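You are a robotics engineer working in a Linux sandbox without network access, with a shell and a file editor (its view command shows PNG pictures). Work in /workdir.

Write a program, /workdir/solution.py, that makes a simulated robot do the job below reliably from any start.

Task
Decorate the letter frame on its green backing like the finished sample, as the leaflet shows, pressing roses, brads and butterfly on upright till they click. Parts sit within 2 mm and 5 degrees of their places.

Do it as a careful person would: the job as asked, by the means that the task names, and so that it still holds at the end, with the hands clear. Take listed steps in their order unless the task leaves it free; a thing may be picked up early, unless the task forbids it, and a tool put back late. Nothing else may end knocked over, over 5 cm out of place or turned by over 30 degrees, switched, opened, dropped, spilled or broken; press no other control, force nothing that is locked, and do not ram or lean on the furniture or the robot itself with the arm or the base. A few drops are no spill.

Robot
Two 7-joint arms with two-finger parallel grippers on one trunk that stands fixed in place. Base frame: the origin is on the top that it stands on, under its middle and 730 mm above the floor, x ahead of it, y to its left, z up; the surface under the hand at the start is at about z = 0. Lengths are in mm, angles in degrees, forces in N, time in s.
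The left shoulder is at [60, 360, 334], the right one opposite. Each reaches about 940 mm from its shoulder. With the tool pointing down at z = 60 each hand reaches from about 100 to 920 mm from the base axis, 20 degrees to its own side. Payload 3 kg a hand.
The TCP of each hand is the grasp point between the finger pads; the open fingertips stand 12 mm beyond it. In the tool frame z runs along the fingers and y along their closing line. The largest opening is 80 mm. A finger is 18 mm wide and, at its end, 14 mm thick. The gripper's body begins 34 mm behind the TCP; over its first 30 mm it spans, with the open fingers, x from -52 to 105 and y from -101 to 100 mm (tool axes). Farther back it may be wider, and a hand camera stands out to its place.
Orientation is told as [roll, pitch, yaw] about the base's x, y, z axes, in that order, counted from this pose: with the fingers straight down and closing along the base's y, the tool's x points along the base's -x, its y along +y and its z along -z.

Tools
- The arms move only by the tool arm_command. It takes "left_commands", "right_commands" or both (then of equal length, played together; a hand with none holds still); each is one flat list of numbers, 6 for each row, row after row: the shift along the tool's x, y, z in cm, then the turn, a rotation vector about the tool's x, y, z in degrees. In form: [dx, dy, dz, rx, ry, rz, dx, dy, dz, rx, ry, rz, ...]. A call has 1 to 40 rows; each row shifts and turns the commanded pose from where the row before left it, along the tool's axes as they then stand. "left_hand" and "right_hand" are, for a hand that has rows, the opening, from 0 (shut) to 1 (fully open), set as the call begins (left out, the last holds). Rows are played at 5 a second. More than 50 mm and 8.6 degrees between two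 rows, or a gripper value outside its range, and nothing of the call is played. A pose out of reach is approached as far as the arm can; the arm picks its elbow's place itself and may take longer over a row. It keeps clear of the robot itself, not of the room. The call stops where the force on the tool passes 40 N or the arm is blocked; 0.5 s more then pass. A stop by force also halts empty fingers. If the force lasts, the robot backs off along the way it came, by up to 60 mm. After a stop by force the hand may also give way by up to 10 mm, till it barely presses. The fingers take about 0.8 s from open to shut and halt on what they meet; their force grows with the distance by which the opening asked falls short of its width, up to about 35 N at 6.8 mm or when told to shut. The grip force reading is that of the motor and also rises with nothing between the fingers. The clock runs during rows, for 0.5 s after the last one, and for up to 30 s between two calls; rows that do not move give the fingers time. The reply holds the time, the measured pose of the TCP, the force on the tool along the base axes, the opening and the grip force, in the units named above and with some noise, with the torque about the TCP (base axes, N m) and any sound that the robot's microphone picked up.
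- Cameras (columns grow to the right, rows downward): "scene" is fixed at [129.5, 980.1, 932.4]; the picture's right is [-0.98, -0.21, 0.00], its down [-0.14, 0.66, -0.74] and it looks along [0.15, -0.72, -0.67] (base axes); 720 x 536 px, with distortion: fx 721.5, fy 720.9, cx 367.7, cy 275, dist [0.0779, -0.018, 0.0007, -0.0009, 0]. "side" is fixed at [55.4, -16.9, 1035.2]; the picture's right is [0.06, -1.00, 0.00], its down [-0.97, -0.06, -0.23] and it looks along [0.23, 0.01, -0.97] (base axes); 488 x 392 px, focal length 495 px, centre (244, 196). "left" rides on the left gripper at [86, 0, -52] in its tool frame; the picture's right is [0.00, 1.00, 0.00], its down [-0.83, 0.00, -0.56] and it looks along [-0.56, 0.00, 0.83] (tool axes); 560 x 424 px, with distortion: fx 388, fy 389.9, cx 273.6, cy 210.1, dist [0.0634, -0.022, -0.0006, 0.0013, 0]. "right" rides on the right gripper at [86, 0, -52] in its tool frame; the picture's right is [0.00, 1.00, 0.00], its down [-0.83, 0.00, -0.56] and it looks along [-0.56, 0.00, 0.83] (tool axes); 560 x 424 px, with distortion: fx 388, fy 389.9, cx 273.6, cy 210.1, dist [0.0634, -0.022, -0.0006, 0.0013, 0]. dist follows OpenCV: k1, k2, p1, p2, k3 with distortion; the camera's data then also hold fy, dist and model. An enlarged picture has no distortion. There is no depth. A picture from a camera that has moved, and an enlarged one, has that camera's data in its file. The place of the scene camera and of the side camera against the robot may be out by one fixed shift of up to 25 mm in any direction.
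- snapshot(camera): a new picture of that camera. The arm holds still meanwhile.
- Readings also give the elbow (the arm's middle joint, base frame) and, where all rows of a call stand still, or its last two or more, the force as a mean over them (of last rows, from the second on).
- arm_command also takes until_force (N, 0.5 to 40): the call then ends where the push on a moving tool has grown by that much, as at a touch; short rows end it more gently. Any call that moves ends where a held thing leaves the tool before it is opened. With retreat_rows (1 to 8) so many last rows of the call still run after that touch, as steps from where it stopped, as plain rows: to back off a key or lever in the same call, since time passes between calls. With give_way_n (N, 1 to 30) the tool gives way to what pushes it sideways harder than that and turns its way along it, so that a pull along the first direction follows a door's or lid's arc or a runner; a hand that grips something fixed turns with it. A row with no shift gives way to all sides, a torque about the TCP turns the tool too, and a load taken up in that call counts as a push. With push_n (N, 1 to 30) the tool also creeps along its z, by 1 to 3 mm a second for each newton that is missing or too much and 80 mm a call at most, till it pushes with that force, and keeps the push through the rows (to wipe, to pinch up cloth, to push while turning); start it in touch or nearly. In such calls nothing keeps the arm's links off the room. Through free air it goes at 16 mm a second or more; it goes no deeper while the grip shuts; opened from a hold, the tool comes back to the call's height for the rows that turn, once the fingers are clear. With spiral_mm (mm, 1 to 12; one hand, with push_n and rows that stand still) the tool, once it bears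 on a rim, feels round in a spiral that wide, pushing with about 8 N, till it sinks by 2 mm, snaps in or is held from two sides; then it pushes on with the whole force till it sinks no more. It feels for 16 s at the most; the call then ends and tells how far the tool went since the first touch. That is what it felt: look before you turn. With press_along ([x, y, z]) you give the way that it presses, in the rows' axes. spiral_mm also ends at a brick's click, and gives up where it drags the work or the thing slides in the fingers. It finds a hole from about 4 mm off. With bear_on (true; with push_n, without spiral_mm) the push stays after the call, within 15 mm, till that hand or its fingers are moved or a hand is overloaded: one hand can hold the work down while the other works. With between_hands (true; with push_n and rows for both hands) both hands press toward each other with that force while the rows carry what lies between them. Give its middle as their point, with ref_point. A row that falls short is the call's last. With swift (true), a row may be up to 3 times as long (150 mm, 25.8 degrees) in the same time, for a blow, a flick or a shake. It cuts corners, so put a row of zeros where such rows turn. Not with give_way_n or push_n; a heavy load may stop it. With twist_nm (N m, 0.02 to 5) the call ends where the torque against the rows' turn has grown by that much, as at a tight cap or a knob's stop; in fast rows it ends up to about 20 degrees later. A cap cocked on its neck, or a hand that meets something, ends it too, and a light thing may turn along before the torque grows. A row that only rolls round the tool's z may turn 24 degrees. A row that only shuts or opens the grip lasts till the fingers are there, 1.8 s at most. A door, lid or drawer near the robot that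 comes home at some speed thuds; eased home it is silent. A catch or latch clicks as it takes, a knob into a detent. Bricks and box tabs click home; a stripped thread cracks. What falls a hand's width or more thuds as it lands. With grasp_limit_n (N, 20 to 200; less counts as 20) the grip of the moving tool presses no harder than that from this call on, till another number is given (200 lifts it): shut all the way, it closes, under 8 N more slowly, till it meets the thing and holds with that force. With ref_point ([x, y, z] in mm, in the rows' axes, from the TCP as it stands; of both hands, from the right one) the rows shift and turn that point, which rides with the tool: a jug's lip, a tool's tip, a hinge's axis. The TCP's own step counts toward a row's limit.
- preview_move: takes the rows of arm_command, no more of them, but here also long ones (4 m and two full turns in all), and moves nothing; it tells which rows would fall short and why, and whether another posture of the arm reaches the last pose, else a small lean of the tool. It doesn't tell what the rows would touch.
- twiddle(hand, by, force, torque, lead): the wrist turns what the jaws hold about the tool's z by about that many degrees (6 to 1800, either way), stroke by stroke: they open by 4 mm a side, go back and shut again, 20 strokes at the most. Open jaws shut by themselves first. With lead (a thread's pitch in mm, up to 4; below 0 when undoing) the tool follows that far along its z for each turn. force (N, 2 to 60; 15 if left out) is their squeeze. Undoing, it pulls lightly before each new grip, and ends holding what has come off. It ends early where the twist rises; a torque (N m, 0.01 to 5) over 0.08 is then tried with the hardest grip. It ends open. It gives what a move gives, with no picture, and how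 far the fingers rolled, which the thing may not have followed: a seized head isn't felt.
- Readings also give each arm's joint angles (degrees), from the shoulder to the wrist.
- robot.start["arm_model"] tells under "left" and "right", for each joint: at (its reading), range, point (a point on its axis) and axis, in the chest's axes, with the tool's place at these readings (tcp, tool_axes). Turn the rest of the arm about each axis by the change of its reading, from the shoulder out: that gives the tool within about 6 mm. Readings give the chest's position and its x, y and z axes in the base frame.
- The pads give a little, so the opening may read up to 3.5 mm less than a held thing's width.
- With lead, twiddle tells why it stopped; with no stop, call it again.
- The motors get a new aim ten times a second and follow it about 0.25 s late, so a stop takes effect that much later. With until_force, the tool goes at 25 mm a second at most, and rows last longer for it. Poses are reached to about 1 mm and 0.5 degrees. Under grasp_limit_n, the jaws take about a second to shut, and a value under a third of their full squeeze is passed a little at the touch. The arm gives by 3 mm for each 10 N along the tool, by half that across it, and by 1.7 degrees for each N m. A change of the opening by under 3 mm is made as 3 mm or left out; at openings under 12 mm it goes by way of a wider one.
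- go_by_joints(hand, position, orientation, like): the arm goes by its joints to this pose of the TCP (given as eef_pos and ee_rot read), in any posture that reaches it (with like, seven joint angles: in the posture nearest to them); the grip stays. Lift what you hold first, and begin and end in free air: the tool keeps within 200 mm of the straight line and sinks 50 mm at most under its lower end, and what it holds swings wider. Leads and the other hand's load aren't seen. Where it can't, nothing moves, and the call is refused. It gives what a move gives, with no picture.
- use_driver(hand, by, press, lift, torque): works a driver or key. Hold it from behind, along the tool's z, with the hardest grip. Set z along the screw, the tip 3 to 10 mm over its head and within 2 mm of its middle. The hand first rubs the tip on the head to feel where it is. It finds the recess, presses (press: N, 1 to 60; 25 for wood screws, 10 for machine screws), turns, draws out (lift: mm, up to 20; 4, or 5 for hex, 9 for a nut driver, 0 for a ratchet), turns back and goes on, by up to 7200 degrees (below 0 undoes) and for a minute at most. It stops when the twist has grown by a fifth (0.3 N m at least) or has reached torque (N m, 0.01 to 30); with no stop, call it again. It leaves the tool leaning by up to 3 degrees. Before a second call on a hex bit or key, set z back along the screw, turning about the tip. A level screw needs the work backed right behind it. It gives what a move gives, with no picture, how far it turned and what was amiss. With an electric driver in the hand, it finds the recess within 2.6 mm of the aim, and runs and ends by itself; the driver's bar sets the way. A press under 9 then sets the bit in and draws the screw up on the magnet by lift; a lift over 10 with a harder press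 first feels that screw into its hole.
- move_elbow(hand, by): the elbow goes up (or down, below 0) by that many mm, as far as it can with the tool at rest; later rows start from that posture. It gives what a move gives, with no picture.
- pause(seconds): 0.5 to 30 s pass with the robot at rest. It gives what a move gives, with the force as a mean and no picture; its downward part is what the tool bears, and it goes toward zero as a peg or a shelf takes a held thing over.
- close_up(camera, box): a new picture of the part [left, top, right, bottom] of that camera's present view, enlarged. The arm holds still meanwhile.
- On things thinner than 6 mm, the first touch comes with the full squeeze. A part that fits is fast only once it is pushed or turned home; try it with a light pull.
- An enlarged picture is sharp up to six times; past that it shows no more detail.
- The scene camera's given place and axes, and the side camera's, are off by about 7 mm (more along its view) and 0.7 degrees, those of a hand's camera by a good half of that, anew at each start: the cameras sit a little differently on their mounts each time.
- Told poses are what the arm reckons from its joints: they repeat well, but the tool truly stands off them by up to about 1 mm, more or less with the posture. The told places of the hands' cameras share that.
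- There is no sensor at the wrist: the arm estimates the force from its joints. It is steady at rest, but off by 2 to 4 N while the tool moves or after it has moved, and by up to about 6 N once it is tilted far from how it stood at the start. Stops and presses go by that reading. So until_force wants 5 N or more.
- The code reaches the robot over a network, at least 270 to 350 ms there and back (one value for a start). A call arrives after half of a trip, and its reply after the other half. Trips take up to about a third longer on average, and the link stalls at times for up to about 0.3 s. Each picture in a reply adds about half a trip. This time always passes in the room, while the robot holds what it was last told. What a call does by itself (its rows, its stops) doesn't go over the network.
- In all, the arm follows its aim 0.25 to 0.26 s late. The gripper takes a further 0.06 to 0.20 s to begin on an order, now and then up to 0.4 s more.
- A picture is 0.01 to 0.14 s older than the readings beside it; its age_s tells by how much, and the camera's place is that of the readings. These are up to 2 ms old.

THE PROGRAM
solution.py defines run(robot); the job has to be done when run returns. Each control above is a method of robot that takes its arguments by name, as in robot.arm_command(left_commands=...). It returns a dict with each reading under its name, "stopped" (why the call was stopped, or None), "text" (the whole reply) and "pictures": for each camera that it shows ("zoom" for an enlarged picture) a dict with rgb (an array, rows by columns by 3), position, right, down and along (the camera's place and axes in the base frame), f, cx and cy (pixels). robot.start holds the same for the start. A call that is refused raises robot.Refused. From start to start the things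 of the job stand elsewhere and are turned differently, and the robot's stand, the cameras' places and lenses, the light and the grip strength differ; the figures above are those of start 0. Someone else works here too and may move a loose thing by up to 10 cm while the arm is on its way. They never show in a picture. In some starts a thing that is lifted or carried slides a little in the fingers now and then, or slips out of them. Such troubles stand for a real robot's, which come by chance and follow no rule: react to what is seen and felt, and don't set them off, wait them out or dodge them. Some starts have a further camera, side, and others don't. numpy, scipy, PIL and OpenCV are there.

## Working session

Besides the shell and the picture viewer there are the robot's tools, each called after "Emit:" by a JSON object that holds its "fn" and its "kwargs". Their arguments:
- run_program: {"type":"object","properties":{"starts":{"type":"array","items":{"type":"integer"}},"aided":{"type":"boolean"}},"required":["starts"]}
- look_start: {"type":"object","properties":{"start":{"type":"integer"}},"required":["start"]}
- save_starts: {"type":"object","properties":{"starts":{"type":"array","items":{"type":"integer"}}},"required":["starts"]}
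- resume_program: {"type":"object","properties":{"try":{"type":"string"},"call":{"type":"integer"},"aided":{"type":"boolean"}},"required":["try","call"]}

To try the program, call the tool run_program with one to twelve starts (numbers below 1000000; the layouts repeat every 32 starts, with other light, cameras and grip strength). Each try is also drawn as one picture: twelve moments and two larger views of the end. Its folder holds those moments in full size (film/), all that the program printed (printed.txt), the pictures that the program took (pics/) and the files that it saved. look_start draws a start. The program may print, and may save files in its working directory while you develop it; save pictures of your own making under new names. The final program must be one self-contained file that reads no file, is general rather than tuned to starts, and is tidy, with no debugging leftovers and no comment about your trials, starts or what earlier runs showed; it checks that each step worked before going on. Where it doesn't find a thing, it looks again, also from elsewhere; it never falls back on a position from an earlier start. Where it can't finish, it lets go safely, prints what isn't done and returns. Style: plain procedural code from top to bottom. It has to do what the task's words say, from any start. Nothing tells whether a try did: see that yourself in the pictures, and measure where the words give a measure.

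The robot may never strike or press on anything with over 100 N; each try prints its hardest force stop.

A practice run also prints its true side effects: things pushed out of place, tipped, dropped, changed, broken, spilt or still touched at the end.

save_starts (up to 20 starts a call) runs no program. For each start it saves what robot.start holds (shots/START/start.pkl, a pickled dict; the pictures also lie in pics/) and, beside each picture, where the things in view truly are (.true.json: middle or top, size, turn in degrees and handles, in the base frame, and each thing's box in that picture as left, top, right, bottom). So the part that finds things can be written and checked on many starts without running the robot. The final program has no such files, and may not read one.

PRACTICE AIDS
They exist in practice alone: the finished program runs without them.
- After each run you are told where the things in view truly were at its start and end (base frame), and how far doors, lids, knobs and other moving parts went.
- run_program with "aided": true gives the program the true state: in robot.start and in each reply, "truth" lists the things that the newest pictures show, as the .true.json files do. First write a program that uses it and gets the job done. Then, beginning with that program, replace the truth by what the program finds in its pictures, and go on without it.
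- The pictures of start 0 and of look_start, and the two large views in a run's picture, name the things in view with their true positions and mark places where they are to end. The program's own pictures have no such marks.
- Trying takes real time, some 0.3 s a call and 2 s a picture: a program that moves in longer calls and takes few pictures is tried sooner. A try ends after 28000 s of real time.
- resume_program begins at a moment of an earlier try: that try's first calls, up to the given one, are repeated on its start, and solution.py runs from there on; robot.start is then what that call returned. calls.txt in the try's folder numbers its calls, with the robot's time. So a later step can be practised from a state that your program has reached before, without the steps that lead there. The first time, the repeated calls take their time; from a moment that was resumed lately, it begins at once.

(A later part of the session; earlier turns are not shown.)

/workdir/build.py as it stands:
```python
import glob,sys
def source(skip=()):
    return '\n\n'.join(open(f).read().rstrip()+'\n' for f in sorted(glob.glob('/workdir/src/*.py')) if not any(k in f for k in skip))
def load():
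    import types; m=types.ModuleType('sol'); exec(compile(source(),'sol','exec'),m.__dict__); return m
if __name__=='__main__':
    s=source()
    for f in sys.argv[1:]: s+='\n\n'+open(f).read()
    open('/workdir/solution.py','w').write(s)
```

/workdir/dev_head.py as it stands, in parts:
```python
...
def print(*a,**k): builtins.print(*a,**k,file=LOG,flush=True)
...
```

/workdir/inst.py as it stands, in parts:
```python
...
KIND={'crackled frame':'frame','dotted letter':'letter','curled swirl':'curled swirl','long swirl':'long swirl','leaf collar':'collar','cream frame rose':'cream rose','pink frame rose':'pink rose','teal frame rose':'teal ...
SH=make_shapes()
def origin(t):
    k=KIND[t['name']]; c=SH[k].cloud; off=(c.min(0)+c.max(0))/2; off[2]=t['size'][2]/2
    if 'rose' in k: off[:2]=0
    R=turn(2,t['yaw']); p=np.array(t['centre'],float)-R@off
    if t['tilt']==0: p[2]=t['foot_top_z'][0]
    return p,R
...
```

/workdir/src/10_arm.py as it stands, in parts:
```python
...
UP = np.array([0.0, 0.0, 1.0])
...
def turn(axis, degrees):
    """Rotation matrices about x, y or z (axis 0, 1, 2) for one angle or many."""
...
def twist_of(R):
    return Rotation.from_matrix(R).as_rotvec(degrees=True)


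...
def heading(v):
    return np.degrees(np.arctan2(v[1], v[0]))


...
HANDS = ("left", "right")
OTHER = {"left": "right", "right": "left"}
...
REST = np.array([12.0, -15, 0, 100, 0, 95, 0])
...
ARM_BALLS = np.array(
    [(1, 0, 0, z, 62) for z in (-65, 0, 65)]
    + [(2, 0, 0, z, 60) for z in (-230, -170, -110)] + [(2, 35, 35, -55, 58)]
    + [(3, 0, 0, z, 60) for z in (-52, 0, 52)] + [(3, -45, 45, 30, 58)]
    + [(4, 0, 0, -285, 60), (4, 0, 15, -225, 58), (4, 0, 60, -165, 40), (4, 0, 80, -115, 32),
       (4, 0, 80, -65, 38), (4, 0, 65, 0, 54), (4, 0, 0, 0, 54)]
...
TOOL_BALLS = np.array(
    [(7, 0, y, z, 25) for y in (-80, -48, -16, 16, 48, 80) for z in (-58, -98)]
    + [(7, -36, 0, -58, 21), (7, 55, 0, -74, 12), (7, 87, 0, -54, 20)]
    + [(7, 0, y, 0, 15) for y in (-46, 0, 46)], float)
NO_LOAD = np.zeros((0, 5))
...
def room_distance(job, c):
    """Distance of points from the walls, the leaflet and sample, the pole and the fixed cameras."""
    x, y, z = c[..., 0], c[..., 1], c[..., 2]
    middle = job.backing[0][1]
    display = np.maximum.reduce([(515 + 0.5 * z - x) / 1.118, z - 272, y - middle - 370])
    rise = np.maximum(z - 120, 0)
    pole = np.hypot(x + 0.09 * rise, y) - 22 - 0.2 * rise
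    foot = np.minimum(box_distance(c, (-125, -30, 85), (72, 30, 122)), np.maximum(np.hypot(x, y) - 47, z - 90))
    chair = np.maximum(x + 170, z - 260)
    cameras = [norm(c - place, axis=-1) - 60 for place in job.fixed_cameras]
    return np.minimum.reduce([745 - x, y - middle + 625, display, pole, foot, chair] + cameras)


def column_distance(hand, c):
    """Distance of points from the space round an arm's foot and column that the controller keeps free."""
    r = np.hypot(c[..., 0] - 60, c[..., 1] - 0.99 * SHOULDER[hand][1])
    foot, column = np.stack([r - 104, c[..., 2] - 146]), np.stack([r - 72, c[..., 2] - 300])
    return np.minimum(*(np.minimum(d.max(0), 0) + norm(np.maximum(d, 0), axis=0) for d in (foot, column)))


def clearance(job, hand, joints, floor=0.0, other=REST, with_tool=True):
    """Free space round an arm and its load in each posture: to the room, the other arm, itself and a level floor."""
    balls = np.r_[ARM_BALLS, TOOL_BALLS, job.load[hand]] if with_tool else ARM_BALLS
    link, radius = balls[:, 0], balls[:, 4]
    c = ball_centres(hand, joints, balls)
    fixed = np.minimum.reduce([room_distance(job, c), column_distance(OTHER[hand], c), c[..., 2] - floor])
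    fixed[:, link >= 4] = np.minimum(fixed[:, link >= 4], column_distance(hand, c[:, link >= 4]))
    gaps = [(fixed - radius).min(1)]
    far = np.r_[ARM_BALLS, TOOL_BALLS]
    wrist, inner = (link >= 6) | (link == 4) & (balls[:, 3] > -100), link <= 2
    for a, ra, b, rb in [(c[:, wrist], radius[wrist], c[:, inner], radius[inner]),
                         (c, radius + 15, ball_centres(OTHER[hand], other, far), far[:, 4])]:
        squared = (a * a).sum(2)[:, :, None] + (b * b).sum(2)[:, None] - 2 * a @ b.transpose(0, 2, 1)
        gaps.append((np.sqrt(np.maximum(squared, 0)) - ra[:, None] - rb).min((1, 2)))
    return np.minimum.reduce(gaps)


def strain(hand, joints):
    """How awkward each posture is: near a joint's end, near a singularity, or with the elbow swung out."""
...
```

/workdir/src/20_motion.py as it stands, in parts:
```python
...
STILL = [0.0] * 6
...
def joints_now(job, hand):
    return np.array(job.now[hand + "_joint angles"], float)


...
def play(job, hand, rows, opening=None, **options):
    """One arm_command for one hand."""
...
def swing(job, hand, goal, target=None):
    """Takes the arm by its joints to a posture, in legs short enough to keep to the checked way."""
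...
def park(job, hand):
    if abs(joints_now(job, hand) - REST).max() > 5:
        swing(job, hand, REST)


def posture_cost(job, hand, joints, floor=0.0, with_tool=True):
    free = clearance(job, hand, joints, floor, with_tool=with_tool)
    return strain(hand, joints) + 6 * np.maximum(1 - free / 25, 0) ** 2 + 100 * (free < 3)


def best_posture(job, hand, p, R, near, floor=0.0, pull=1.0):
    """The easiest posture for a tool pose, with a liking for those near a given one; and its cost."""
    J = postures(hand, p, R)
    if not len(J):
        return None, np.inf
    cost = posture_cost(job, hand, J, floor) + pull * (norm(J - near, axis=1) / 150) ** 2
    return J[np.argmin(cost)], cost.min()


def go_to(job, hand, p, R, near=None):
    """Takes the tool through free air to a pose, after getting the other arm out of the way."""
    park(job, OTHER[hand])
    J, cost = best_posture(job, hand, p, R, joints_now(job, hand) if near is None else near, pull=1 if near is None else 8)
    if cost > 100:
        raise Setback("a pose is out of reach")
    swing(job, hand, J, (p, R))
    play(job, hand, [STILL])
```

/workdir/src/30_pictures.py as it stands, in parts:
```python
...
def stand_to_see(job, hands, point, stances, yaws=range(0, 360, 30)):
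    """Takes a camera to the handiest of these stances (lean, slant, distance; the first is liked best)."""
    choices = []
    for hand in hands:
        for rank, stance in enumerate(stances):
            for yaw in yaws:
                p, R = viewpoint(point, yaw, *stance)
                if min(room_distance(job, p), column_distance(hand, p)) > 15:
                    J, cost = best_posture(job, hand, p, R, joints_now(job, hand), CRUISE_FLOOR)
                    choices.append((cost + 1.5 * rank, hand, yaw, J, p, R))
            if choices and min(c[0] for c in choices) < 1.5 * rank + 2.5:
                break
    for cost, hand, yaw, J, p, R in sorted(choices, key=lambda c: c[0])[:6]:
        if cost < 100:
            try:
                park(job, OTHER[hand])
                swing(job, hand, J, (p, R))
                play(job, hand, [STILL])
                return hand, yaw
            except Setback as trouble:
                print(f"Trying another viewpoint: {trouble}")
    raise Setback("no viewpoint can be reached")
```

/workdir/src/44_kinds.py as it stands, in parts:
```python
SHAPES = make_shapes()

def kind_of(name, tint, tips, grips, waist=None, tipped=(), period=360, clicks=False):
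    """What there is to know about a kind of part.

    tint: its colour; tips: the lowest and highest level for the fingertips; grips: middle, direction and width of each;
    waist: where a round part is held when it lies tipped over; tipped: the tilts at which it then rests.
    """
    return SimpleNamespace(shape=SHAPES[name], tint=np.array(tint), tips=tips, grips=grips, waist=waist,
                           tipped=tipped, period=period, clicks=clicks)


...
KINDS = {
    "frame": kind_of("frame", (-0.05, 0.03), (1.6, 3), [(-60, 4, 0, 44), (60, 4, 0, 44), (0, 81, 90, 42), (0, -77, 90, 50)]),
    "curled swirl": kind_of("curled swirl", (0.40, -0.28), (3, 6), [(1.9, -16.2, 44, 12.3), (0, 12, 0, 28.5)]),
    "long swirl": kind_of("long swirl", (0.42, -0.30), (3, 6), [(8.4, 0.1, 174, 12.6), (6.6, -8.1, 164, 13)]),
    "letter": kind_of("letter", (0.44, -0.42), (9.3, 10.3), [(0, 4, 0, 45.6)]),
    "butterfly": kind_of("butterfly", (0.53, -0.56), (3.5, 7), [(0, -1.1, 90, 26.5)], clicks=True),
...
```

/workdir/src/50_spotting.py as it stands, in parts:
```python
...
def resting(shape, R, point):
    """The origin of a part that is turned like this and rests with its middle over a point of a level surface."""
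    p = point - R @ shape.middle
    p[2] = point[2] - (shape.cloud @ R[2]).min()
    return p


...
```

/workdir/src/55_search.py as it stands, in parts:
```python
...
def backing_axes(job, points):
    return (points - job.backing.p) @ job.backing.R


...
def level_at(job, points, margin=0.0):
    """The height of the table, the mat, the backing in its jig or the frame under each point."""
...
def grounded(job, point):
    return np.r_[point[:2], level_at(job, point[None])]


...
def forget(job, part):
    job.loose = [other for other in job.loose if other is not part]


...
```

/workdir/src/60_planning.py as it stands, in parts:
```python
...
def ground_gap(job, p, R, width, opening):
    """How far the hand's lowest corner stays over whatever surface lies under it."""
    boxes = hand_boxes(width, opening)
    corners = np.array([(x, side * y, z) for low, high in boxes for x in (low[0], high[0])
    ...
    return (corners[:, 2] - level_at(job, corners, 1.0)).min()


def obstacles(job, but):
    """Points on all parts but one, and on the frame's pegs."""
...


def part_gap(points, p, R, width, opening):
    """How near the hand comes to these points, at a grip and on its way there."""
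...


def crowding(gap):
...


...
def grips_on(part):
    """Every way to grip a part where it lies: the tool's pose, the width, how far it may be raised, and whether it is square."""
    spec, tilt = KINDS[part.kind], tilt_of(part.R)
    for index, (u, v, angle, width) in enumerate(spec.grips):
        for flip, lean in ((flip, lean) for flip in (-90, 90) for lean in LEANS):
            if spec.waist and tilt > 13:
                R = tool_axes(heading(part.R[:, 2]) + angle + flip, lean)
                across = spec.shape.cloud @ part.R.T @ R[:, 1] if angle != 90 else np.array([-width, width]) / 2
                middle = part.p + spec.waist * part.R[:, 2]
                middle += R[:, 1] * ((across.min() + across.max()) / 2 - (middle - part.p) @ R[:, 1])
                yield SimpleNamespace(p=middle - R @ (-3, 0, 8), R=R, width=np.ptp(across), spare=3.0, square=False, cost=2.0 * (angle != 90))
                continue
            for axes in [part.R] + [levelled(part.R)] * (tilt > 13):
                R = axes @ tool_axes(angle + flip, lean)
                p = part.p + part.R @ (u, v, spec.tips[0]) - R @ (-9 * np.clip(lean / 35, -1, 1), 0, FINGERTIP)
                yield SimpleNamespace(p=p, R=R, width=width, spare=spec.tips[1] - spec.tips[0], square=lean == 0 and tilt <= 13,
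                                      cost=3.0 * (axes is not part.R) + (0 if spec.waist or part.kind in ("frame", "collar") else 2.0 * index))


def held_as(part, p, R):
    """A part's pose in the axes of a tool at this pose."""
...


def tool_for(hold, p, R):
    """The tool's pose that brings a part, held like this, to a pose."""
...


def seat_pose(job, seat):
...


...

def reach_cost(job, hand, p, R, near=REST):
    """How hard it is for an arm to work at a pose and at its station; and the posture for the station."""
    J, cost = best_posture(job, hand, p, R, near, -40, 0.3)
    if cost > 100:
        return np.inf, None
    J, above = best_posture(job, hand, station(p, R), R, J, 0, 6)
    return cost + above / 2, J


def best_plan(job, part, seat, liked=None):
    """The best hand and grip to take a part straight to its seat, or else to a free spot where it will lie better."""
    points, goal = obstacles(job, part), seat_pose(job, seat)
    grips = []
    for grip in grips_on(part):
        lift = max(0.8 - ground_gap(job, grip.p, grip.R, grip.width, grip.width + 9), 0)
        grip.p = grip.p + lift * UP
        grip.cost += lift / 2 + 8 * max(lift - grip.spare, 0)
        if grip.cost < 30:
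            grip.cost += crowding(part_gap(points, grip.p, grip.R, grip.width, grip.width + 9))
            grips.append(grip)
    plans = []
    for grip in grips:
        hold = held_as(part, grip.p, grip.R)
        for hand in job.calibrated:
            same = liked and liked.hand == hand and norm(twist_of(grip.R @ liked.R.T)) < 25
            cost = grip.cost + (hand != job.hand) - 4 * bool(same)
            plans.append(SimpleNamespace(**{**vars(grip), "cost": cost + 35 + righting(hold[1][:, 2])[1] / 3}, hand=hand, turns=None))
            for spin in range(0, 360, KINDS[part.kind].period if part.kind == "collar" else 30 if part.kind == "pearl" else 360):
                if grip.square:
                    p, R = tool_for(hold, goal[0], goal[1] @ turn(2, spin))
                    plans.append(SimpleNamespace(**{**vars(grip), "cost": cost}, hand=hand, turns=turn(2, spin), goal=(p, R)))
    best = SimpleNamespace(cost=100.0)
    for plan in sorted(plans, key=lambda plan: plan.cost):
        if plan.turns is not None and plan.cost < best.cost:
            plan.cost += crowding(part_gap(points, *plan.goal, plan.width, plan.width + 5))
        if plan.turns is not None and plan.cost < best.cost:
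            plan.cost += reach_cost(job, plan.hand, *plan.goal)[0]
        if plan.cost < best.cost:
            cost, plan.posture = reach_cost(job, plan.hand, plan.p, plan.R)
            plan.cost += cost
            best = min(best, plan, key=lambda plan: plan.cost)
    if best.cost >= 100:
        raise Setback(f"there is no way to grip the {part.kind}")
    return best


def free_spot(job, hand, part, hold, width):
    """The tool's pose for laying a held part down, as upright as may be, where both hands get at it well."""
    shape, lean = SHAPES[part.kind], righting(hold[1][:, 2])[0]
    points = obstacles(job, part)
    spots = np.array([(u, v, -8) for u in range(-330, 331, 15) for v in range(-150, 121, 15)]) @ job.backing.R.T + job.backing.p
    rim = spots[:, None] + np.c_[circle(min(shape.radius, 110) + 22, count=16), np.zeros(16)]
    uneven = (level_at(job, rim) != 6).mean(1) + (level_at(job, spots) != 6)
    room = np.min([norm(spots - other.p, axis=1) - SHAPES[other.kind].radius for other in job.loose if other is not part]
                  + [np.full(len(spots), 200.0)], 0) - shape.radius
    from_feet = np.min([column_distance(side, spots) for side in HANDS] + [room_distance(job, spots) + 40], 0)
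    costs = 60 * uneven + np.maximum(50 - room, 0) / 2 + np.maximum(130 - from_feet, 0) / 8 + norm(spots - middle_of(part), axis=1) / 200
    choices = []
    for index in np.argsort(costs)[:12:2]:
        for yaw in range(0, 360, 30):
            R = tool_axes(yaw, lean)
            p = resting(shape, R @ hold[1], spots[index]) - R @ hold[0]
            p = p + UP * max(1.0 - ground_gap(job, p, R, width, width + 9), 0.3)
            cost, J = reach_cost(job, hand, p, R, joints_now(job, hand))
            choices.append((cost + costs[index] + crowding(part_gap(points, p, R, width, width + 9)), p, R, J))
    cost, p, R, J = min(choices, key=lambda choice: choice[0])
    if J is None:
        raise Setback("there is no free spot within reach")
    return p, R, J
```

```bash
cd /workdir; python3 - <<'E'
def sub(f,a,b,n=1):
    s=open(f).read(); assert a in s,(f,a); open(f,'w').write(s.replace(a,b,n))
sub('src/10_arm.py','''    + [(7, -36, 0, -58, 21), (7, 55, 0, -74, 12), (7, 87, 0, -54, 20)]
    + [(7, 0, y, 0, 15) for y in (-46, 0, 46)], float)''','''    + [(7, -36, 0, -58, 21), (7, 55, 0, -74, 12), (7, 87, 0, -54, 20)], float)''')
sub('src/10_arm.py','''    foot, column = np.stack([r - 104, c[..., 2] - 146]), np.stack([r - 72, c[..., 2] - 300])
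    return np.minimum(*(np.minimum(d.max(0), 0) + norm(np.maximum(d, 0), axis=0) for d in (foot, column)))''',
'''    drums = [np.stack([r - radius, c[..., 2] - top]) for radius, top in ((100, 95), (91, 146), (70, 300))]
    return np.min([np.minimum(d.max(0), 0) + norm(np.maximum(d, 0), axis=0) for d in drums], 0)''')
sub('src/10_arm.py','floor=0.0, other=REST, with_tool=True):','floor=0.0, other=REST, opening=80.0):')
sub('src/10_arm.py','''    balls = np.r_[ARM_BALLS, TOOL_BALLS, job.load[hand]] if with_tool else ARM_BALLS
''','''    balls = np.r_[ARM_BALLS, TOOL_BALLS, [(7, 0, side * (opening / 2 + 6), 0, 15) for side in (-1, 0, 1)], job.load[hand]]
''')
sub('src/20_motion.py','''def posture_cost(job, hand, joints, floor=0.0, with_tool=True):
    free = clearance(job, hand, joints, floor, with_tool=with_tool)
    return strain(hand, joints) + 6 * np.maximum(1 - free / 25, 0) ** 2 + 100 * (free < 3)


def best_posture(job, hand, p, R, near, floor=0.0, pull=1.0):''','''def best_posture(job, hand, p, R, near, floor=0.0, pull=1.0, opening=80.0):''')
sub('src/20_motion.py','''    cost = posture_cost(job, hand, J, floor) + pull * (norm(J - near, axis=1) / 150) ** 2
''','''    free = clearance(job, hand, J, floor, opening=opening)
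    cost = strain(hand, J) + 6 * np.maximum(1 - free / 25, 0) ** 2 + 8 * np.maximum(3 - free, 0)
    cost += pull * (norm(J - near, axis=1) / 150) ** 2
''')
s=open('src/20_motion.py').read(); s=s[:s.index('def go_to')]+'''def go_to(job, hand, p, R, posture):
    """Takes the tool through free air to a pose, after getting the other arm out of the way."""
    park(job, OTHER[hand])
    job.hand = hand
    swing(job, hand, posture, (p, R))
    play(job, hand, [STILL])
'''; open('src/20_motion.py','w').write(s)
sub('src/30_pictures.py','''        if cost < 100:
            try:
                park(job, OTHER[hand])
                swing(job, hand, J, (p, R))
                play(job, hand, [STILL])
''','''        if cost < 20:
            try:
                go_to(job, hand, p, R, J)
''')
sub('src/60_planning.py','''def reach_cost(job, hand, p, R, near=REST):''','''def reach_cost(job, hand, p, R, width, near=REST):''')
sub('src/60_planning.py','near, -40, 0.3)','near, -40, 0.3, width + 9)')
sub('src/60_planning.py','R, J, 0, 6)','R, J, 0, 6, width + 9)')
sub('src/60_planning.py','*plan.goal)[0]','*plan.goal, plan.width)[0]')
sub('src/60_planning.py','plan.p, plan.R)\n            plan.cost += cost','plan.p, plan.R, plan.width)\n            plan.cost += cost')
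sub('src/60_planning.py','p, R, joints_now(job, hand))','p, R, width, joints_now(job, hand))')
sub('src/60_planning.py','''            cost = grip.cost + (hand != job.hand) - 4 * bool(same)
''','''            failures = sum(alike(failed, hand, grip, 12) and norm(failed.p - grip.p) < 12 for failed in job.failures)
            cost = grip.cost + (hand != job.hand) + 10 * failures - 4 * bool(liked and alike(liked, hand, grip, 25))
''')
sub('src/60_planning.py','''            same = liked and liked.hand == hand and norm(twist_of(grip.R @ liked.R.T)) < 25
''','')
sub('src/60_planning.py','''def best_plan(''','''def alike(plan, hand, grip, degrees):
    return plan.hand == hand and np.trace(grip.R @ plan.R.T) > 1 + 2 * np.cos(np.radians(degrees))


def best_plan(''')
E
cat > t7.py <<'E'
from inst import *
import json,time,sys
YB=json.load(open('yb.json'))
def lean_of(R): return np.degrees(np.arctan2(R[2,0],-R[2,2]))
def mkjob(s):
    job=SimpleNamespace(backing=SimpleNamespace(kind='backing',p=np.array([350.,YB[s],14]),R=turn(2,-90)),fixed_cameras=[],load={h:NO_LOAD for h in HANDS},calibrated=list(HANDS),hand='left',failures=[],loose=[],
      seats=[SimpleNamespace(kind=k,base=b,place=np.array(p,float),rise=r,part=None) for k,b,p,r in DESIGN],now={h+'_joint angles':REST for h in HANDS})
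    for t in json.load(open(f'shots/{s}/pics/000_scene.true.json'))['things']:
        if t['name'] not in KIND: continue
        p,R=origin(t); k=KIND[t['name']]
        if t['tilt']>13 and KINDS[k].waist:
            R=turn(2,np.random.uniform(0,360))@turn(0,t['tilt']); c=np.array(t['centre'],float); p=resting(SH[k],R,grounded(job,c))
        elif t['tilt']>0: p[2]=level_at(job,p[None],8)[0]
        job.loose.append(SimpleNamespace(kind=k,p=p,R=R,merit=50,tilt=t['tilt']))
    return job
if __name__=='__main__':
  np.random.seed(0); T=[]
  for s in range(int(sys.argv[1]),int(sys.argv[2])):
    job=mkjob(s)
    for seat in job.seats:
        c=[p for p in job.loose if p.kind==seat.kind]
        if c:
            part=c[0]; r=min(norm(part.p[:2]-[60,y]) for y in (356.4,-356.4)); t=time.time()
            try:
                pl=best_plan(job,part,seat); T.append(time.time()-t)
                if pl.cost>9 and not 35<pl.cost<44: print(s,part.kind,part.p.round().tolist(),'r',round(r),'tilt',part.tilt,pl.hand[0],'cost',round(pl.cost),'lean',round(lean_of(pl.R)),'direct' if pl.turns is not None else 'stage')
                if pl.turns is None: T.append(-1)
            except Setback as e: print(s,part.kind,part.p.round(),'r',round(r),'FAIL')
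            forget(job,part)
        p,R=seat_pose(job,seat); seat.part=SimpleNamespace(kind=seat.kind,p=p,R=R)
  T=np.array(T); print('staged',(T<0).sum(),'time',T[T>0].mean(),T.max())
E
sed -i 's/middle = job.backing\[0\]\[1\]/middle = job.backing.p[1]/' src/10_arm.py
(python3 t7.py 0 16 > v/a.txt 2>&1 & python3 t7.py 16 32 > v/b.txt 2>&1; wait); cat v/a.txt v/b.txt | head -90
```

```text
Traceback (most recent call last):
  File "/workdir/t7.py", line 25, in <module>
    pl=best_plan(job,part,seat); T.append(time.time()-t)
  File "sol", line 1237, in best_plan
  File "sol", line 1192, in grips_on
TypeError: can't multiply sequence by non-int of type 'numpy.bool'
Traceback (most recent call last):
  File "/workdir/t7.py", line 25, in <module>
    pl=best_plan(job,part,seat); T.append(time.time()-t)
  File "sol", line 1237, in best_plan
  File "sol", line 1192, in grips_on
TypeError: can't multiply sequence by non-int of type 'numpy.bool'
```

```bash
cd /workdir; sed -i 's/for axes in \[part.R\] + \[levelled(part.R)\] \* (tilt > 13):/for axes in [part.R, levelled(part.R)] if tilt > 13 else [part.R]:/' src/60_planning.py
export OMP_NUM_THREADS=1 OPENBLAS_NUM_THREADS=1; (python3 t7.py 0 16 > v/a.txt 2>&1 & python3 t7.py 16 32 > v/b.txt 2>&1; wait); cat v/a.txt v/b.txt | wc -l;  cat v/a.txt v/b.txt | head -60
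```

```text
83
0 curled swirl [ 197. -359.    6.] r 137 FAIL
0 steel brad [160.0, 29.0, 0.0] r 342 tilt 0 l cost 21 lean 0 direct
1 brass brad [438.0, -85.0, 6.0] r 465 tilt 0 l cost 33 lean 0 direct
1 steel brad [246.0, -74.0, 6.0] r 338 tilt 0 l cost 31 lean 0 direct
1 teal rose [162.0, -264.0, 8.0] r 138 tilt 64 l cost 45 lean 45 stage
1 cream rose [166.0, -571.0, 0.0] r 239 tilt 2 r cost 10 lean 0 direct
2 long swirl [431.0, -461.0, 6.0] r 386 tilt 18 r cost 9 lean 0 direct
2 collar [160.0, -84.0, 0.0] r 291 tilt 7 l cost 26 lean 0 direct
2 pearl [262.0, 292.0, 8.0] r 212 tilt 98 r cost 55 lean 0 stage
2 brass brad [159.0, 198.0, 0.0] r 187 tilt 0 r cost 19 lean 0 direct
2 teal rose [163.0, -288.0, 8.0] r 124 tilt 62 l cost 65 lean 54 stage
3 long swirl [ 470. -372.    0.] r 410 FAIL
3 pearl [130.0, -45.0, 8.0] r 319 tilt 98 l cost 59 lean 25 stage
3 steel brad [209.0, -90.0, 6.0] r 305 tilt 0 l cost 31 lean 0 direct
4 long swirl [463.0, -265.0, 6.0] r 413 tilt 9 r cost 47 lean 45 stage
4 steel brad [159.0, 202.0, 0.0] r 183 tilt 0 r cost 19 lean 0 direct
4 steel brad [218.0, 465.0, 0.0] r 192 tilt 0 l cost 21 lean 0 direct
5 butterfly [212. 346.   6.] r 153 FAIL
5 steel brad [163.0, -29.0, 6.0] r 343 tilt 40 r cost 45 lean 25 stage
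6 long swirl [428.0, -423.0, 6.0] r 374 tilt 0 r cost 10 lean 0 direct
6 teal rose [164.0, -226.0, 8.0] r 167 tilt 64 l cost 55 lean 45 stage
6 teal rose [222.0, -305.0, 6.0] r 170 tilt 0 l cost 10 lean 0 direct
7 pearl [511.  75.  15.] r 532 FAIL
7 steel brad [214.0, 189.0, 6.0] r 227 tilt 0 r cost 32 lean 0 direct
8 collar [317.0, -416.0, 6.0] r 264 tilt 0 r cost 10 lean 0 direct
8 pearl [159.0, -44.0, 0.0] r 328 tilt 0 l cost 16 lean 0 direct
8 cream rose [292.0, -501.0, 6.0] r 273 tilt 0 r cost 11 lean 0 direct
9 long swirl [159.0, -186.0, 0.0] r 197 tilt 9 l cost 10 lean 0 direct
11 long swirl [425.0, -469.0, 0.0] r 382 tilt 9 r cost 14 lean 0 direct
11 teal rose [159.0, -239.0, 8.0] r 154 tilt 62 r cost 44 lean 45 stage
12 collar [310.0, -455.0, 6.0] r 269 tilt 0 r cost 10 lean 0 direct
12 brass brad [155.0, 102.0, 0.0] r 272 tilt 0 l cost 12 lean 0 direct
12 steel brad [173.0, 167.0, 0.0] r 221 tilt 0 l cost 19 lean 0 direct
12 teal rose [220.0, -475.0, 6.0] r 199 tilt 0 r cost 11 lean 0 direct
12 cream rose [182.0, -536.0, 6.0] r 217 tilt 0 r cost 10 lean 0 direct
13 curled swirl [158.0, -264.0, 0.0] r 135 tilt 11 l cost 45 lean 45 stage
13 pearl [149.0, 15.0, 13.0] r 353 tilt 137 l cost 72 lean 0 stage
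14 butterfly [160.0, 85.0, 0.0] r 290 tilt 2 r cost 11 lean 0 direct
14 collar [310.0, -455.0, 6.0] r 269 tilt 0 r cost 10 lean 0 direct
14 teal rose [295.0, -579.0, 0.0] r 324 tilt 0 r cost 11 lean 0 direct
14 cream rose [200.0, -512.0, 6.0] r 209 tilt 0 r cost 10 lean 0 direct
15 curled swirl [ 168. -283.    6.] r 131 FAIL
15 butterfly [162.0, 149.0, 0.0] r 231 tilt 2 r cost 10 lean 0 direct
15 collar [290.0, -454.0, 6.0] r 250 tilt 0 r cost 9 lean 0 direct
15 steel brad [285.0, 169.0, 0.0] r 293 tilt 0 l cost 16 lean 0 direct
15 steel brad [157.0, 71.0, 0.0] r 301 tilt 0 l cost 16 lean 0 direct
15 pink rose [237.0, -524.0, 6.0] r 244 tilt 0 r cost 11 lean 0 direct
staged 51 time 0.26553230076672074 3.467059373855591
16 butterfly [182.0, 331.0, 6.0] r 125 tilt 0 l cost 84 lean 54 stage
16 pearl [247.0, 365.0, 8.0] r 187 tilt 99 l cost 52 lean 54 stage
17 collar [160.0, -133.0, 0.0] r 245 tilt 7 l cost 26 lean 0 direct
17 steel brad [209.0, 314.0, 4.0] r 155 tilt 24 l cost 45 lean 45 stage
17 steel brad [159.0, 202.0, 0.0] r 183 tilt 0 r cost 20 lean 0 direct
18 butterfly [215.0, 303.0, 6.0] r 164 tilt 0 r cost 53 lean 25 stage
18 steel brad [155.0, 280.0, 0.0] r 122 tilt 0 l cost 65 lean 54 stage
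19 letter [425. -45.   6.] r 480 FAIL
20 butterfly [213. 428.   6.] r 169 FAIL
20 steel brad [159.0, 432.0, 0.0] r 125 tilt 0 l cost 51 lean 54 stage
21 steel brad [237.0, 458.0, 5.0] r 205 tilt 34 l cost 45 lean 0 stage
22 long swirl [ 462. -367.    0.] r 402 FAIL
```

```bash
cd /workdir; cat > t8.py <<'E'
from t7 import *
for s,k,i in ((1,'brass brad',0),(1,'steel brad',0),(3,'steel brad',1),(7,'steel brad',1),(19,'letter',0),(2,'collar',0),(0,'steel brad',1),(7,'pearl',0)):
    job=mkjob(s)
    for seat in job.seats:
        c=[p for p in job.loose if p.kind==seat.kind]
        if seat.kind==k:
            if i==0: break
            i-=1
        if c: forget(job,c[0])
        p,R=seat_pose(job,seat); seat.part=SimpleNamespace(kind=seat.kind,p=p,R=R)
    part=c[0]; print(s,k,part.p.round(),backing_axes(job,part.p).round(),'near',[(o.kind,round(norm(o.p-part.p))) for o in job.loose if o is not part and norm(o.p-part.p)<60]); pts=obstacles(job,part); rows=[]
    for g in grips_on(part):
        if g.square or k=='pearl':
            lift=max(.8-ground_gap(job,g.p,g.R,g.width,g.width+9),0); g.p=g.p+lift*UP
            G=tool_for(held_as(part,g.p,g.R),*seat_pose(job,seat))
            rows.append([heading(-g.R[:,0]),lean_of(g.R),lift,part_gap(pts,g.p,g.R,g.width,g.width+9),part_gap(pts,*G,g.width,g.width+5)]+[reach_cost(job,h,*x,g.width)[0] for h in HANDS for x in((g.p,g.R),G)])
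    rows=np.array(rows); o=np.argsort(np.minimum(rows[:,5]+rows[:,6]*(k!='pearl'),rows[:,7]+rows[:,8]*(k!='pearl'))+5*rows[:,2]+[crowding(a) for a in rows[:,4]]); print(rows[o[:3]].round(1))
E
python3 t8.py
```

```text
1 brass brad [438. -85.   6.] [-97.  88.  -8.] near []
[[-107.     0.     6.3    9.6    4.3    1.7    1.4    3.5    6.2]
 [ -92.     0.     6.3    8.9    5.2    2.4    1.1    4.6    7.5]
 [  73.     0.     6.3    9.6    4.3    3.     0.5    1.6    inf]]
1 steel brad [ 120. -147.    0.] [ -35. -230.  -14.] near []
[[105.    0.    0.   20.    4.1   1.2   0.5   9.2   inf]
 [120.    0.    0.   20.    4.    1.2   0.5   7.3   inf]
 [-60.    0.    0.   20.    4.    0.8   1.    5.5  19.7]]
3 steel brad [448. 142.   6.] [-142.   98.   -8.] near []
[[  40.     0.     0.    20.     4.     0.7    0.7    0.4    3.3]
 [  25.     0.     0.    20.     3.     0.4    0.7    0.4    2.2]
 [-140.     0.     0.    20.     4.     3.5    2.7    1.9    0.7]]
7 steel brad [214. 189.   6.] [ -93. -136.   -8.] near []
[[-128.     0.     6.3   20.     5.2    7.5    2.9    0.9    0.5]
 [-143.     0.     6.3   20.     4.4    6.8    3.2    0.9    0.5]
 [  37.     0.     6.3   20.     4.4    7.6    0.8    0.6    2. ]]
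19 letter [425. -45.   6.] [123.  75.  -8.] near []
[[   3.     0.     7.5   11.6   20.     0.4    0.6    0.4    0.5]
 [-177.     0.     7.5   11.6   20.     1.     0.8    1.5    0.6]]
2 collar [160. -84.   0.] [ -30. -190.  -14.] near []
[[-165.     0.     4.8   20.     6.4    1.1    0.7    9.4    0.7]
 [  15.     0.     4.8   20.     6.4    1.8    0.4   15.1    0.5]
 [ -93.     0.     4.8   20.     3.4    0.8    0.5    8.1    1.5]]
0 steel brad [160.  29.   0.] [ -51. -190.  -14.] near []
[[-48.    0.    4.3  20.    3.1   6.6   0.5   7.1   3. ]
 [132.    0.    4.3  20.    3.1   7.6   1.3   6.6   0.7]
 [-33.    0.    4.3  20.    0.    1.5   0.7   5.8   1.7]]
7 pearl [511.  77.  15.] [ 19. 161.   1.] near []
[[156.4   0.    0.   20.    1.3   inf   inf   inf   inf]
 [171.4 -22.    0.7  20.    1.5   inf   inf   inf   inf]
 [171.4  54.   23.2   0.    8.7   5.    inf   4.7   inf]]/workdir/t8.py:17: RuntimeWarning: invalid value encountered in multiply
  rows=np.array(rows); o=np.argsort(np.minimum(rows[:,5]+rows[:,6]*(k!='pearl'),rows[:,7]+rows[:,8]*(k!='pearl'))+5*rows[:,2]+[crowding(a) for a in rows[:,4]]); print(rows[o[:3]].round(1))
```

```bash
cd /workdir; python3 - <<'E'
import json,cv2,numpy as np,glob
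yb=json.load(open('yb.json')); print(yb)
T=json.load(open('shots/7/pics/000_scene.true.json'))['things']; t=[t for t in T if 'pearl' in t['name']][0]; print(t)
ims=[]
for c in('scene','left','right','side'):
    try: T=json.load(open(f'shots/7/pics/000_{c}.true.json'))['things']
    except: continue
    for t in T:
        if 'pearl' in t['name']:
            b=t['box']; im=cv2.imread(f'shots/7/pics/000_{c}.png'); x,y=(b[0]+b[2])//2,(b[1]+b[3])//2
            ims.append(cv2.resize(cv2.getRectSubPix(im,(160,160),(x,y)),(480,480),interpolation=cv2.INTER_CUBIC))
cv2.imwrite('v/a.png',np.hstack(ims))
E
```

```text
[-22.0, -182.0, -114.0, 0.0, 88.0, -4.0, -108.0, 96.0, -216.0, 86.0, -24.0, -96.0, -204.0, -44.0, -216.0, -194.0, -4.0, -64.0, 0.0, 78.0, 98.0, 96.0, 6.0, -46.0, -4.0, -94.0, 94.0, 56.0, -16.0, -86.0, 88.0, -104.0]
{'name': 'pearl brad', 'centre': [512.0, 76.0, 8.0], 'size': [14.0, 14.0, 15.0], 'yaw': -160.0, 'tilt': 167, 'foot_top_z': [-2.0, 17.0], 'box': [285, 249, 291, 257]}Traceback (most recent call last):
  File "<stdin>", line 10, in <module>
KeyError: 'box'
```

View /workdir/v/a.png

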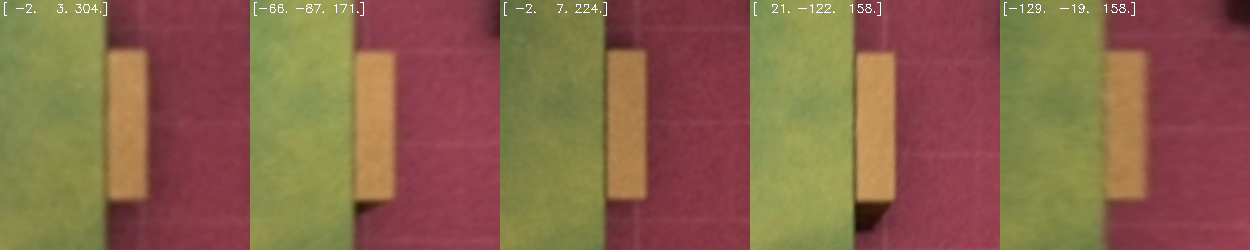

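```bash
cd /workdir; python3 - <<'E'
import json,cv2,numpy as np,glob
yb=json.load(open('yb.json')); yb=[round((y+5)/50)*50-5 for y in yb]; yb[1]=-205; json.dump(yb,open('yb.json','w'))
ims=[]
for c in('scene','left','right','side'):
    try: T=json.load(open(f'shots/7/pics/000_{c}.true.json'))['things']
    except: continue
    for t in T:
        if 'pearl' in t['name'] and 'box' in t:
            b=t['box']; im=cv2.imread(f'shots/7/pics/000_{c}.png'); x,y=(b[0]+b[2])//2,(b[1]+b[3])//2
            ims.append(cv2.resize(cv2.getRectSubPix(im,(160,160),(x,y)),(400,400),interpolation=cv2.INTER_CUBIC))
cv2.imwrite('v/a.png',np.hstack(ims))
E
```

```text
(no output)
```

View /workdir/v/a.png

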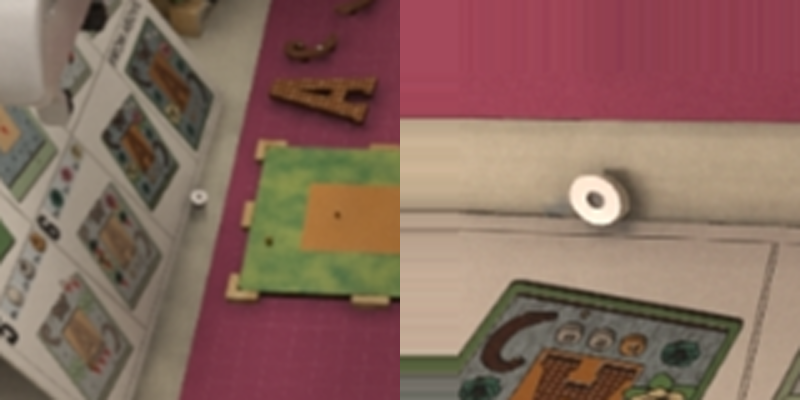

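```bash
cd /workdir; python3 - <<'E'
def sub(f,a,b,n=1):
    s=open(f).read(); assert a in s,(f,a); open(f,'w').write(s.replace(a,b,n))
sub('src/10_arm.py','(515 + 0.5 * z - x)','(520 + 0.5 * z - x)')
sub('src/10_arm.py','+ 6), 0, 15)','+ 6), 0, 13)')
sub('src/10_arm.py','((100, 95), (91, 146), (70, 300))','((102, 95), (91, 146), (70, 300))')
sub('src/44_kinds.py','''def kind_of(name, tint, tips, grips, waist=None, tipped=(), period=360, clicks=False):
    """What there is to know about a kind of part.

    tint: its colour; tips: the lowest and highest level for the fingertips; grips: middle, direction and width of each;
''','''def outline_grips(shape):
    """Further grips across a flat part, wherever two facing spots of its outline meet the pads."""
    found = []
    for angle in range(0, 180, 15):
        q = (shape.top[:, :3] @ turn(2, angle))[:, :2]
        options = []
        for offset in range(-24, 25, 3):
            pad, core = q[abs(q[:, 1] - offset) < 9], q[abs(q[:, 1] - offset) < 6]
            if len(core) > 8:
                a, b = pad[pad[:, 0].argmin()], pad[pad[:, 0].argmax()]
                slant = abs(a[1] - b[1]) / (b[0] - a[0] + 8) + (b[0] - a[0] - np.ptp(core[:, 0])) / 6
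                if b[0] - a[0] < 68 and slant < 0.5:
                    middle = turn(2, angle)[:2, :2] @ ((a[0] + b[0]) / 2, offset)
                    options.append((*middle, angle, b[0] - a[0], 6 + 12 * slant + abs(offset) / 6))
        found += sorted(options, key=lambda grip: grip[4])[:3]
    return found


def kind_of(name, tint, tips, grips, waist=None, tipped=(), period=360, clicks=False):
    """What there is to know about a kind of part.

    tint: its colour; tips: the lowest and highest level for the fingertips;
    grips: the middle, direction, width and drawback of each (those without one also suit the part's seat);
''')
sub('src/44_kinds.py','''    return SimpleNamespace(shape=SHAPES[name],''','''    grips = [(*grip, 0) for grip in grips] + ([] if waist or name in ("frame", "collar") else outline_grips(SHAPES[name]))
    return SimpleNamespace(shape=SHAPES[name],''')
sub('src/60_planning.py','for index, (u, v, angle, width) in enumerate(spec.grips):','for u, v, angle, width, drawback in spec.grips:')
sub('src/60_planning.py','''square=lean == 0 and tilt <= 13,
                                      cost=3.0 * (axes is not part.R) + (0 if spec.waist or part.kind in ("frame", "collar") else 2.0 * index))''','''
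                                      square=lean == 0 and tilt <= 13 and not drawback, cost=drawback + 3.0 * (axes is not part.R))''')
sub('src/60_planning.py','''        lift = max(0.8 - ground_gap(job, grip.p, grip.R, grip.width, grip.width + 9), 0)
        grip.p = grip.p + lift * UP
        grip.cost += lift / 2 + 8 * max(lift - grip.spare, 0)
''','''        places = [grip.p + shift * grip.R[:, 0] for shift in ((0, 4, -4) if grip.square and KINDS[part.kind].waist else (0,))]
        lifts = [max(0.8 - ground_gap(job, p, grip.R, grip.width, grip.width + 9), 0) for p in places]
        lift, index = min(lifts), np.argmin(lifts)
        grip.p = places[index] + lift * UP
        grip.cost += (index > 0) + lift / 2 + 8 * max(lift - grip.spare, 0)
''')
E
python3 -c "
import build; S=build.load()
print({k:len(v.grips) for k,v in S.KINDS.items()})"
export OMP_NUM_THREADS=1 OPENBLAS_NUM_THREADS=1; sed -i 's/if pl.cost>9 and not 35<pl.cost<44/if pl.cost>14 and not 35<pl.cost<50/' t7.py; (python3 t7.py 0 16 > v/a.txt 2>&1 & python3 t7.py 16 32 > v/b.txt 2>&1; wait); cat v/a.txt v/b.txt | head -70
```

```text
{'frame': 4, 'curled swirl': 38, 'long swirl': 34, 'letter': 10, 'butterfly': 37, 'collar': 5, 'pearl': 12, 'brass brad': 12, 'steel brad': 12, 'teal rose': 12, 'pink rose': 12, 'cream rose': 12}
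0 steel brad [160.0, 29.0, 0.0] r 342 tilt 0 l cost 21 lean 0 direct
2 collar [160.0, -84.0, 0.0] r 291 tilt 7 l cost 26 lean 0 direct
2 pearl [262.0, 292.0, 8.0] r 212 tilt 98 r cost 55 lean 0 stage
2 brass brad [159.0, 198.0, 0.0] r 187 tilt 0 r cost 16 lean 0 direct
2 teal rose [163.0, -288.0, 8.0] r 124 tilt 62 l cost 65 lean 54 stage
3 pearl [130.0, -45.0, 8.0] r 319 tilt 98 l cost 59 lean 25 stage
4 long swirl [463.0, -265.0, 6.0] r 413 tilt 9 l cost 27 lean 0 direct
4 steel brad [159.0, 202.0, 0.0] r 183 tilt 0 r cost 20 lean 0 direct
4 steel brad [218.0, 465.0, 0.0] r 192 tilt 0 l cost 22 lean 0 direct
6 teal rose [164.0, -226.0, 8.0] r 167 tilt 64 l cost 55 lean 45 stage
6 teal rose [222.0, -305.0, 6.0] r 170 tilt 0 l cost 20 lean 0 direct
7 pearl [511.  75.  15.] r 532 FAIL
7 steel brad [214.0, 189.0, 6.0] r 227 tilt 0 r cost 32 lean 0 direct
13 pearl [149.0, 15.0, 13.0] r 353 tilt 137 l cost 72 lean 0 stage
15 steel brad [285.0, 169.0, 0.0] r 293 tilt 0 l cost 16 lean 0 direct
15 steel brad [157.0, 71.0, 0.0] r 301 tilt 0 l cost 16 lean 0 direct
staged 53 time 0.2887275275062112 3.192150592803955
16 pearl [247.0, 365.0, 8.0] r 187 tilt 99 l cost 52 lean 54 stage
17 collar [160.0, -133.0, 0.0] r 245 tilt 7 l cost 26 lean 0 direct
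17 steel brad [209.0, 314.0, 4.0] r 155 tilt 24 r cost 51 lean 0 stage
17 steel brad [159.0, 202.0, 0.0] r 183 tilt 0 r cost 20 lean 0 direct
18 steel brad [155.0, 280.0, 0.0] r 122 tilt 0 l cost 65 lean 54 stage
20 steel brad [159.0, 432.0, 0.0] r 125 tilt 0 l cost 51 lean 54 stage
22 pearl [150.0, 18.0, 8.0] r 350 tilt 98 l cost 56 lean 45 stage
22 steel brad [474.0, 129.0, 6.0] r 472 tilt 0 l cost 28 lean 0 direct
22 steel brad [159.0, 275.0, 0.0] r 128 tilt 0 r cost 61 lean 45 stage
24 letter [460.0, -177.0, 6.0] r 438 tilt 0 l cost 52 lean 25 stage
24 steel brad [140.0, -9.0, 11.0] r 356 tilt 180 l cost 76 lean 45 stage
25 pearl [194.0, 268.0, 0.0] r 161 tilt 0 r cost 22 lean 0 direct
25 steel brad [159.0, 28.0, 0.0] r 343 tilt 0 l cost 23 lean 0 direct
28 brass brad [154.0, -20.0, 9.0] r 349 tilt 90 l cost 53 lean 0 stage
30 teal rose [195.0, -254.0, 6.0] r 169 tilt 0 l cost 15 lean 0 direct
staged 59 time 0.28274627961218357 2.5100197792053223
```

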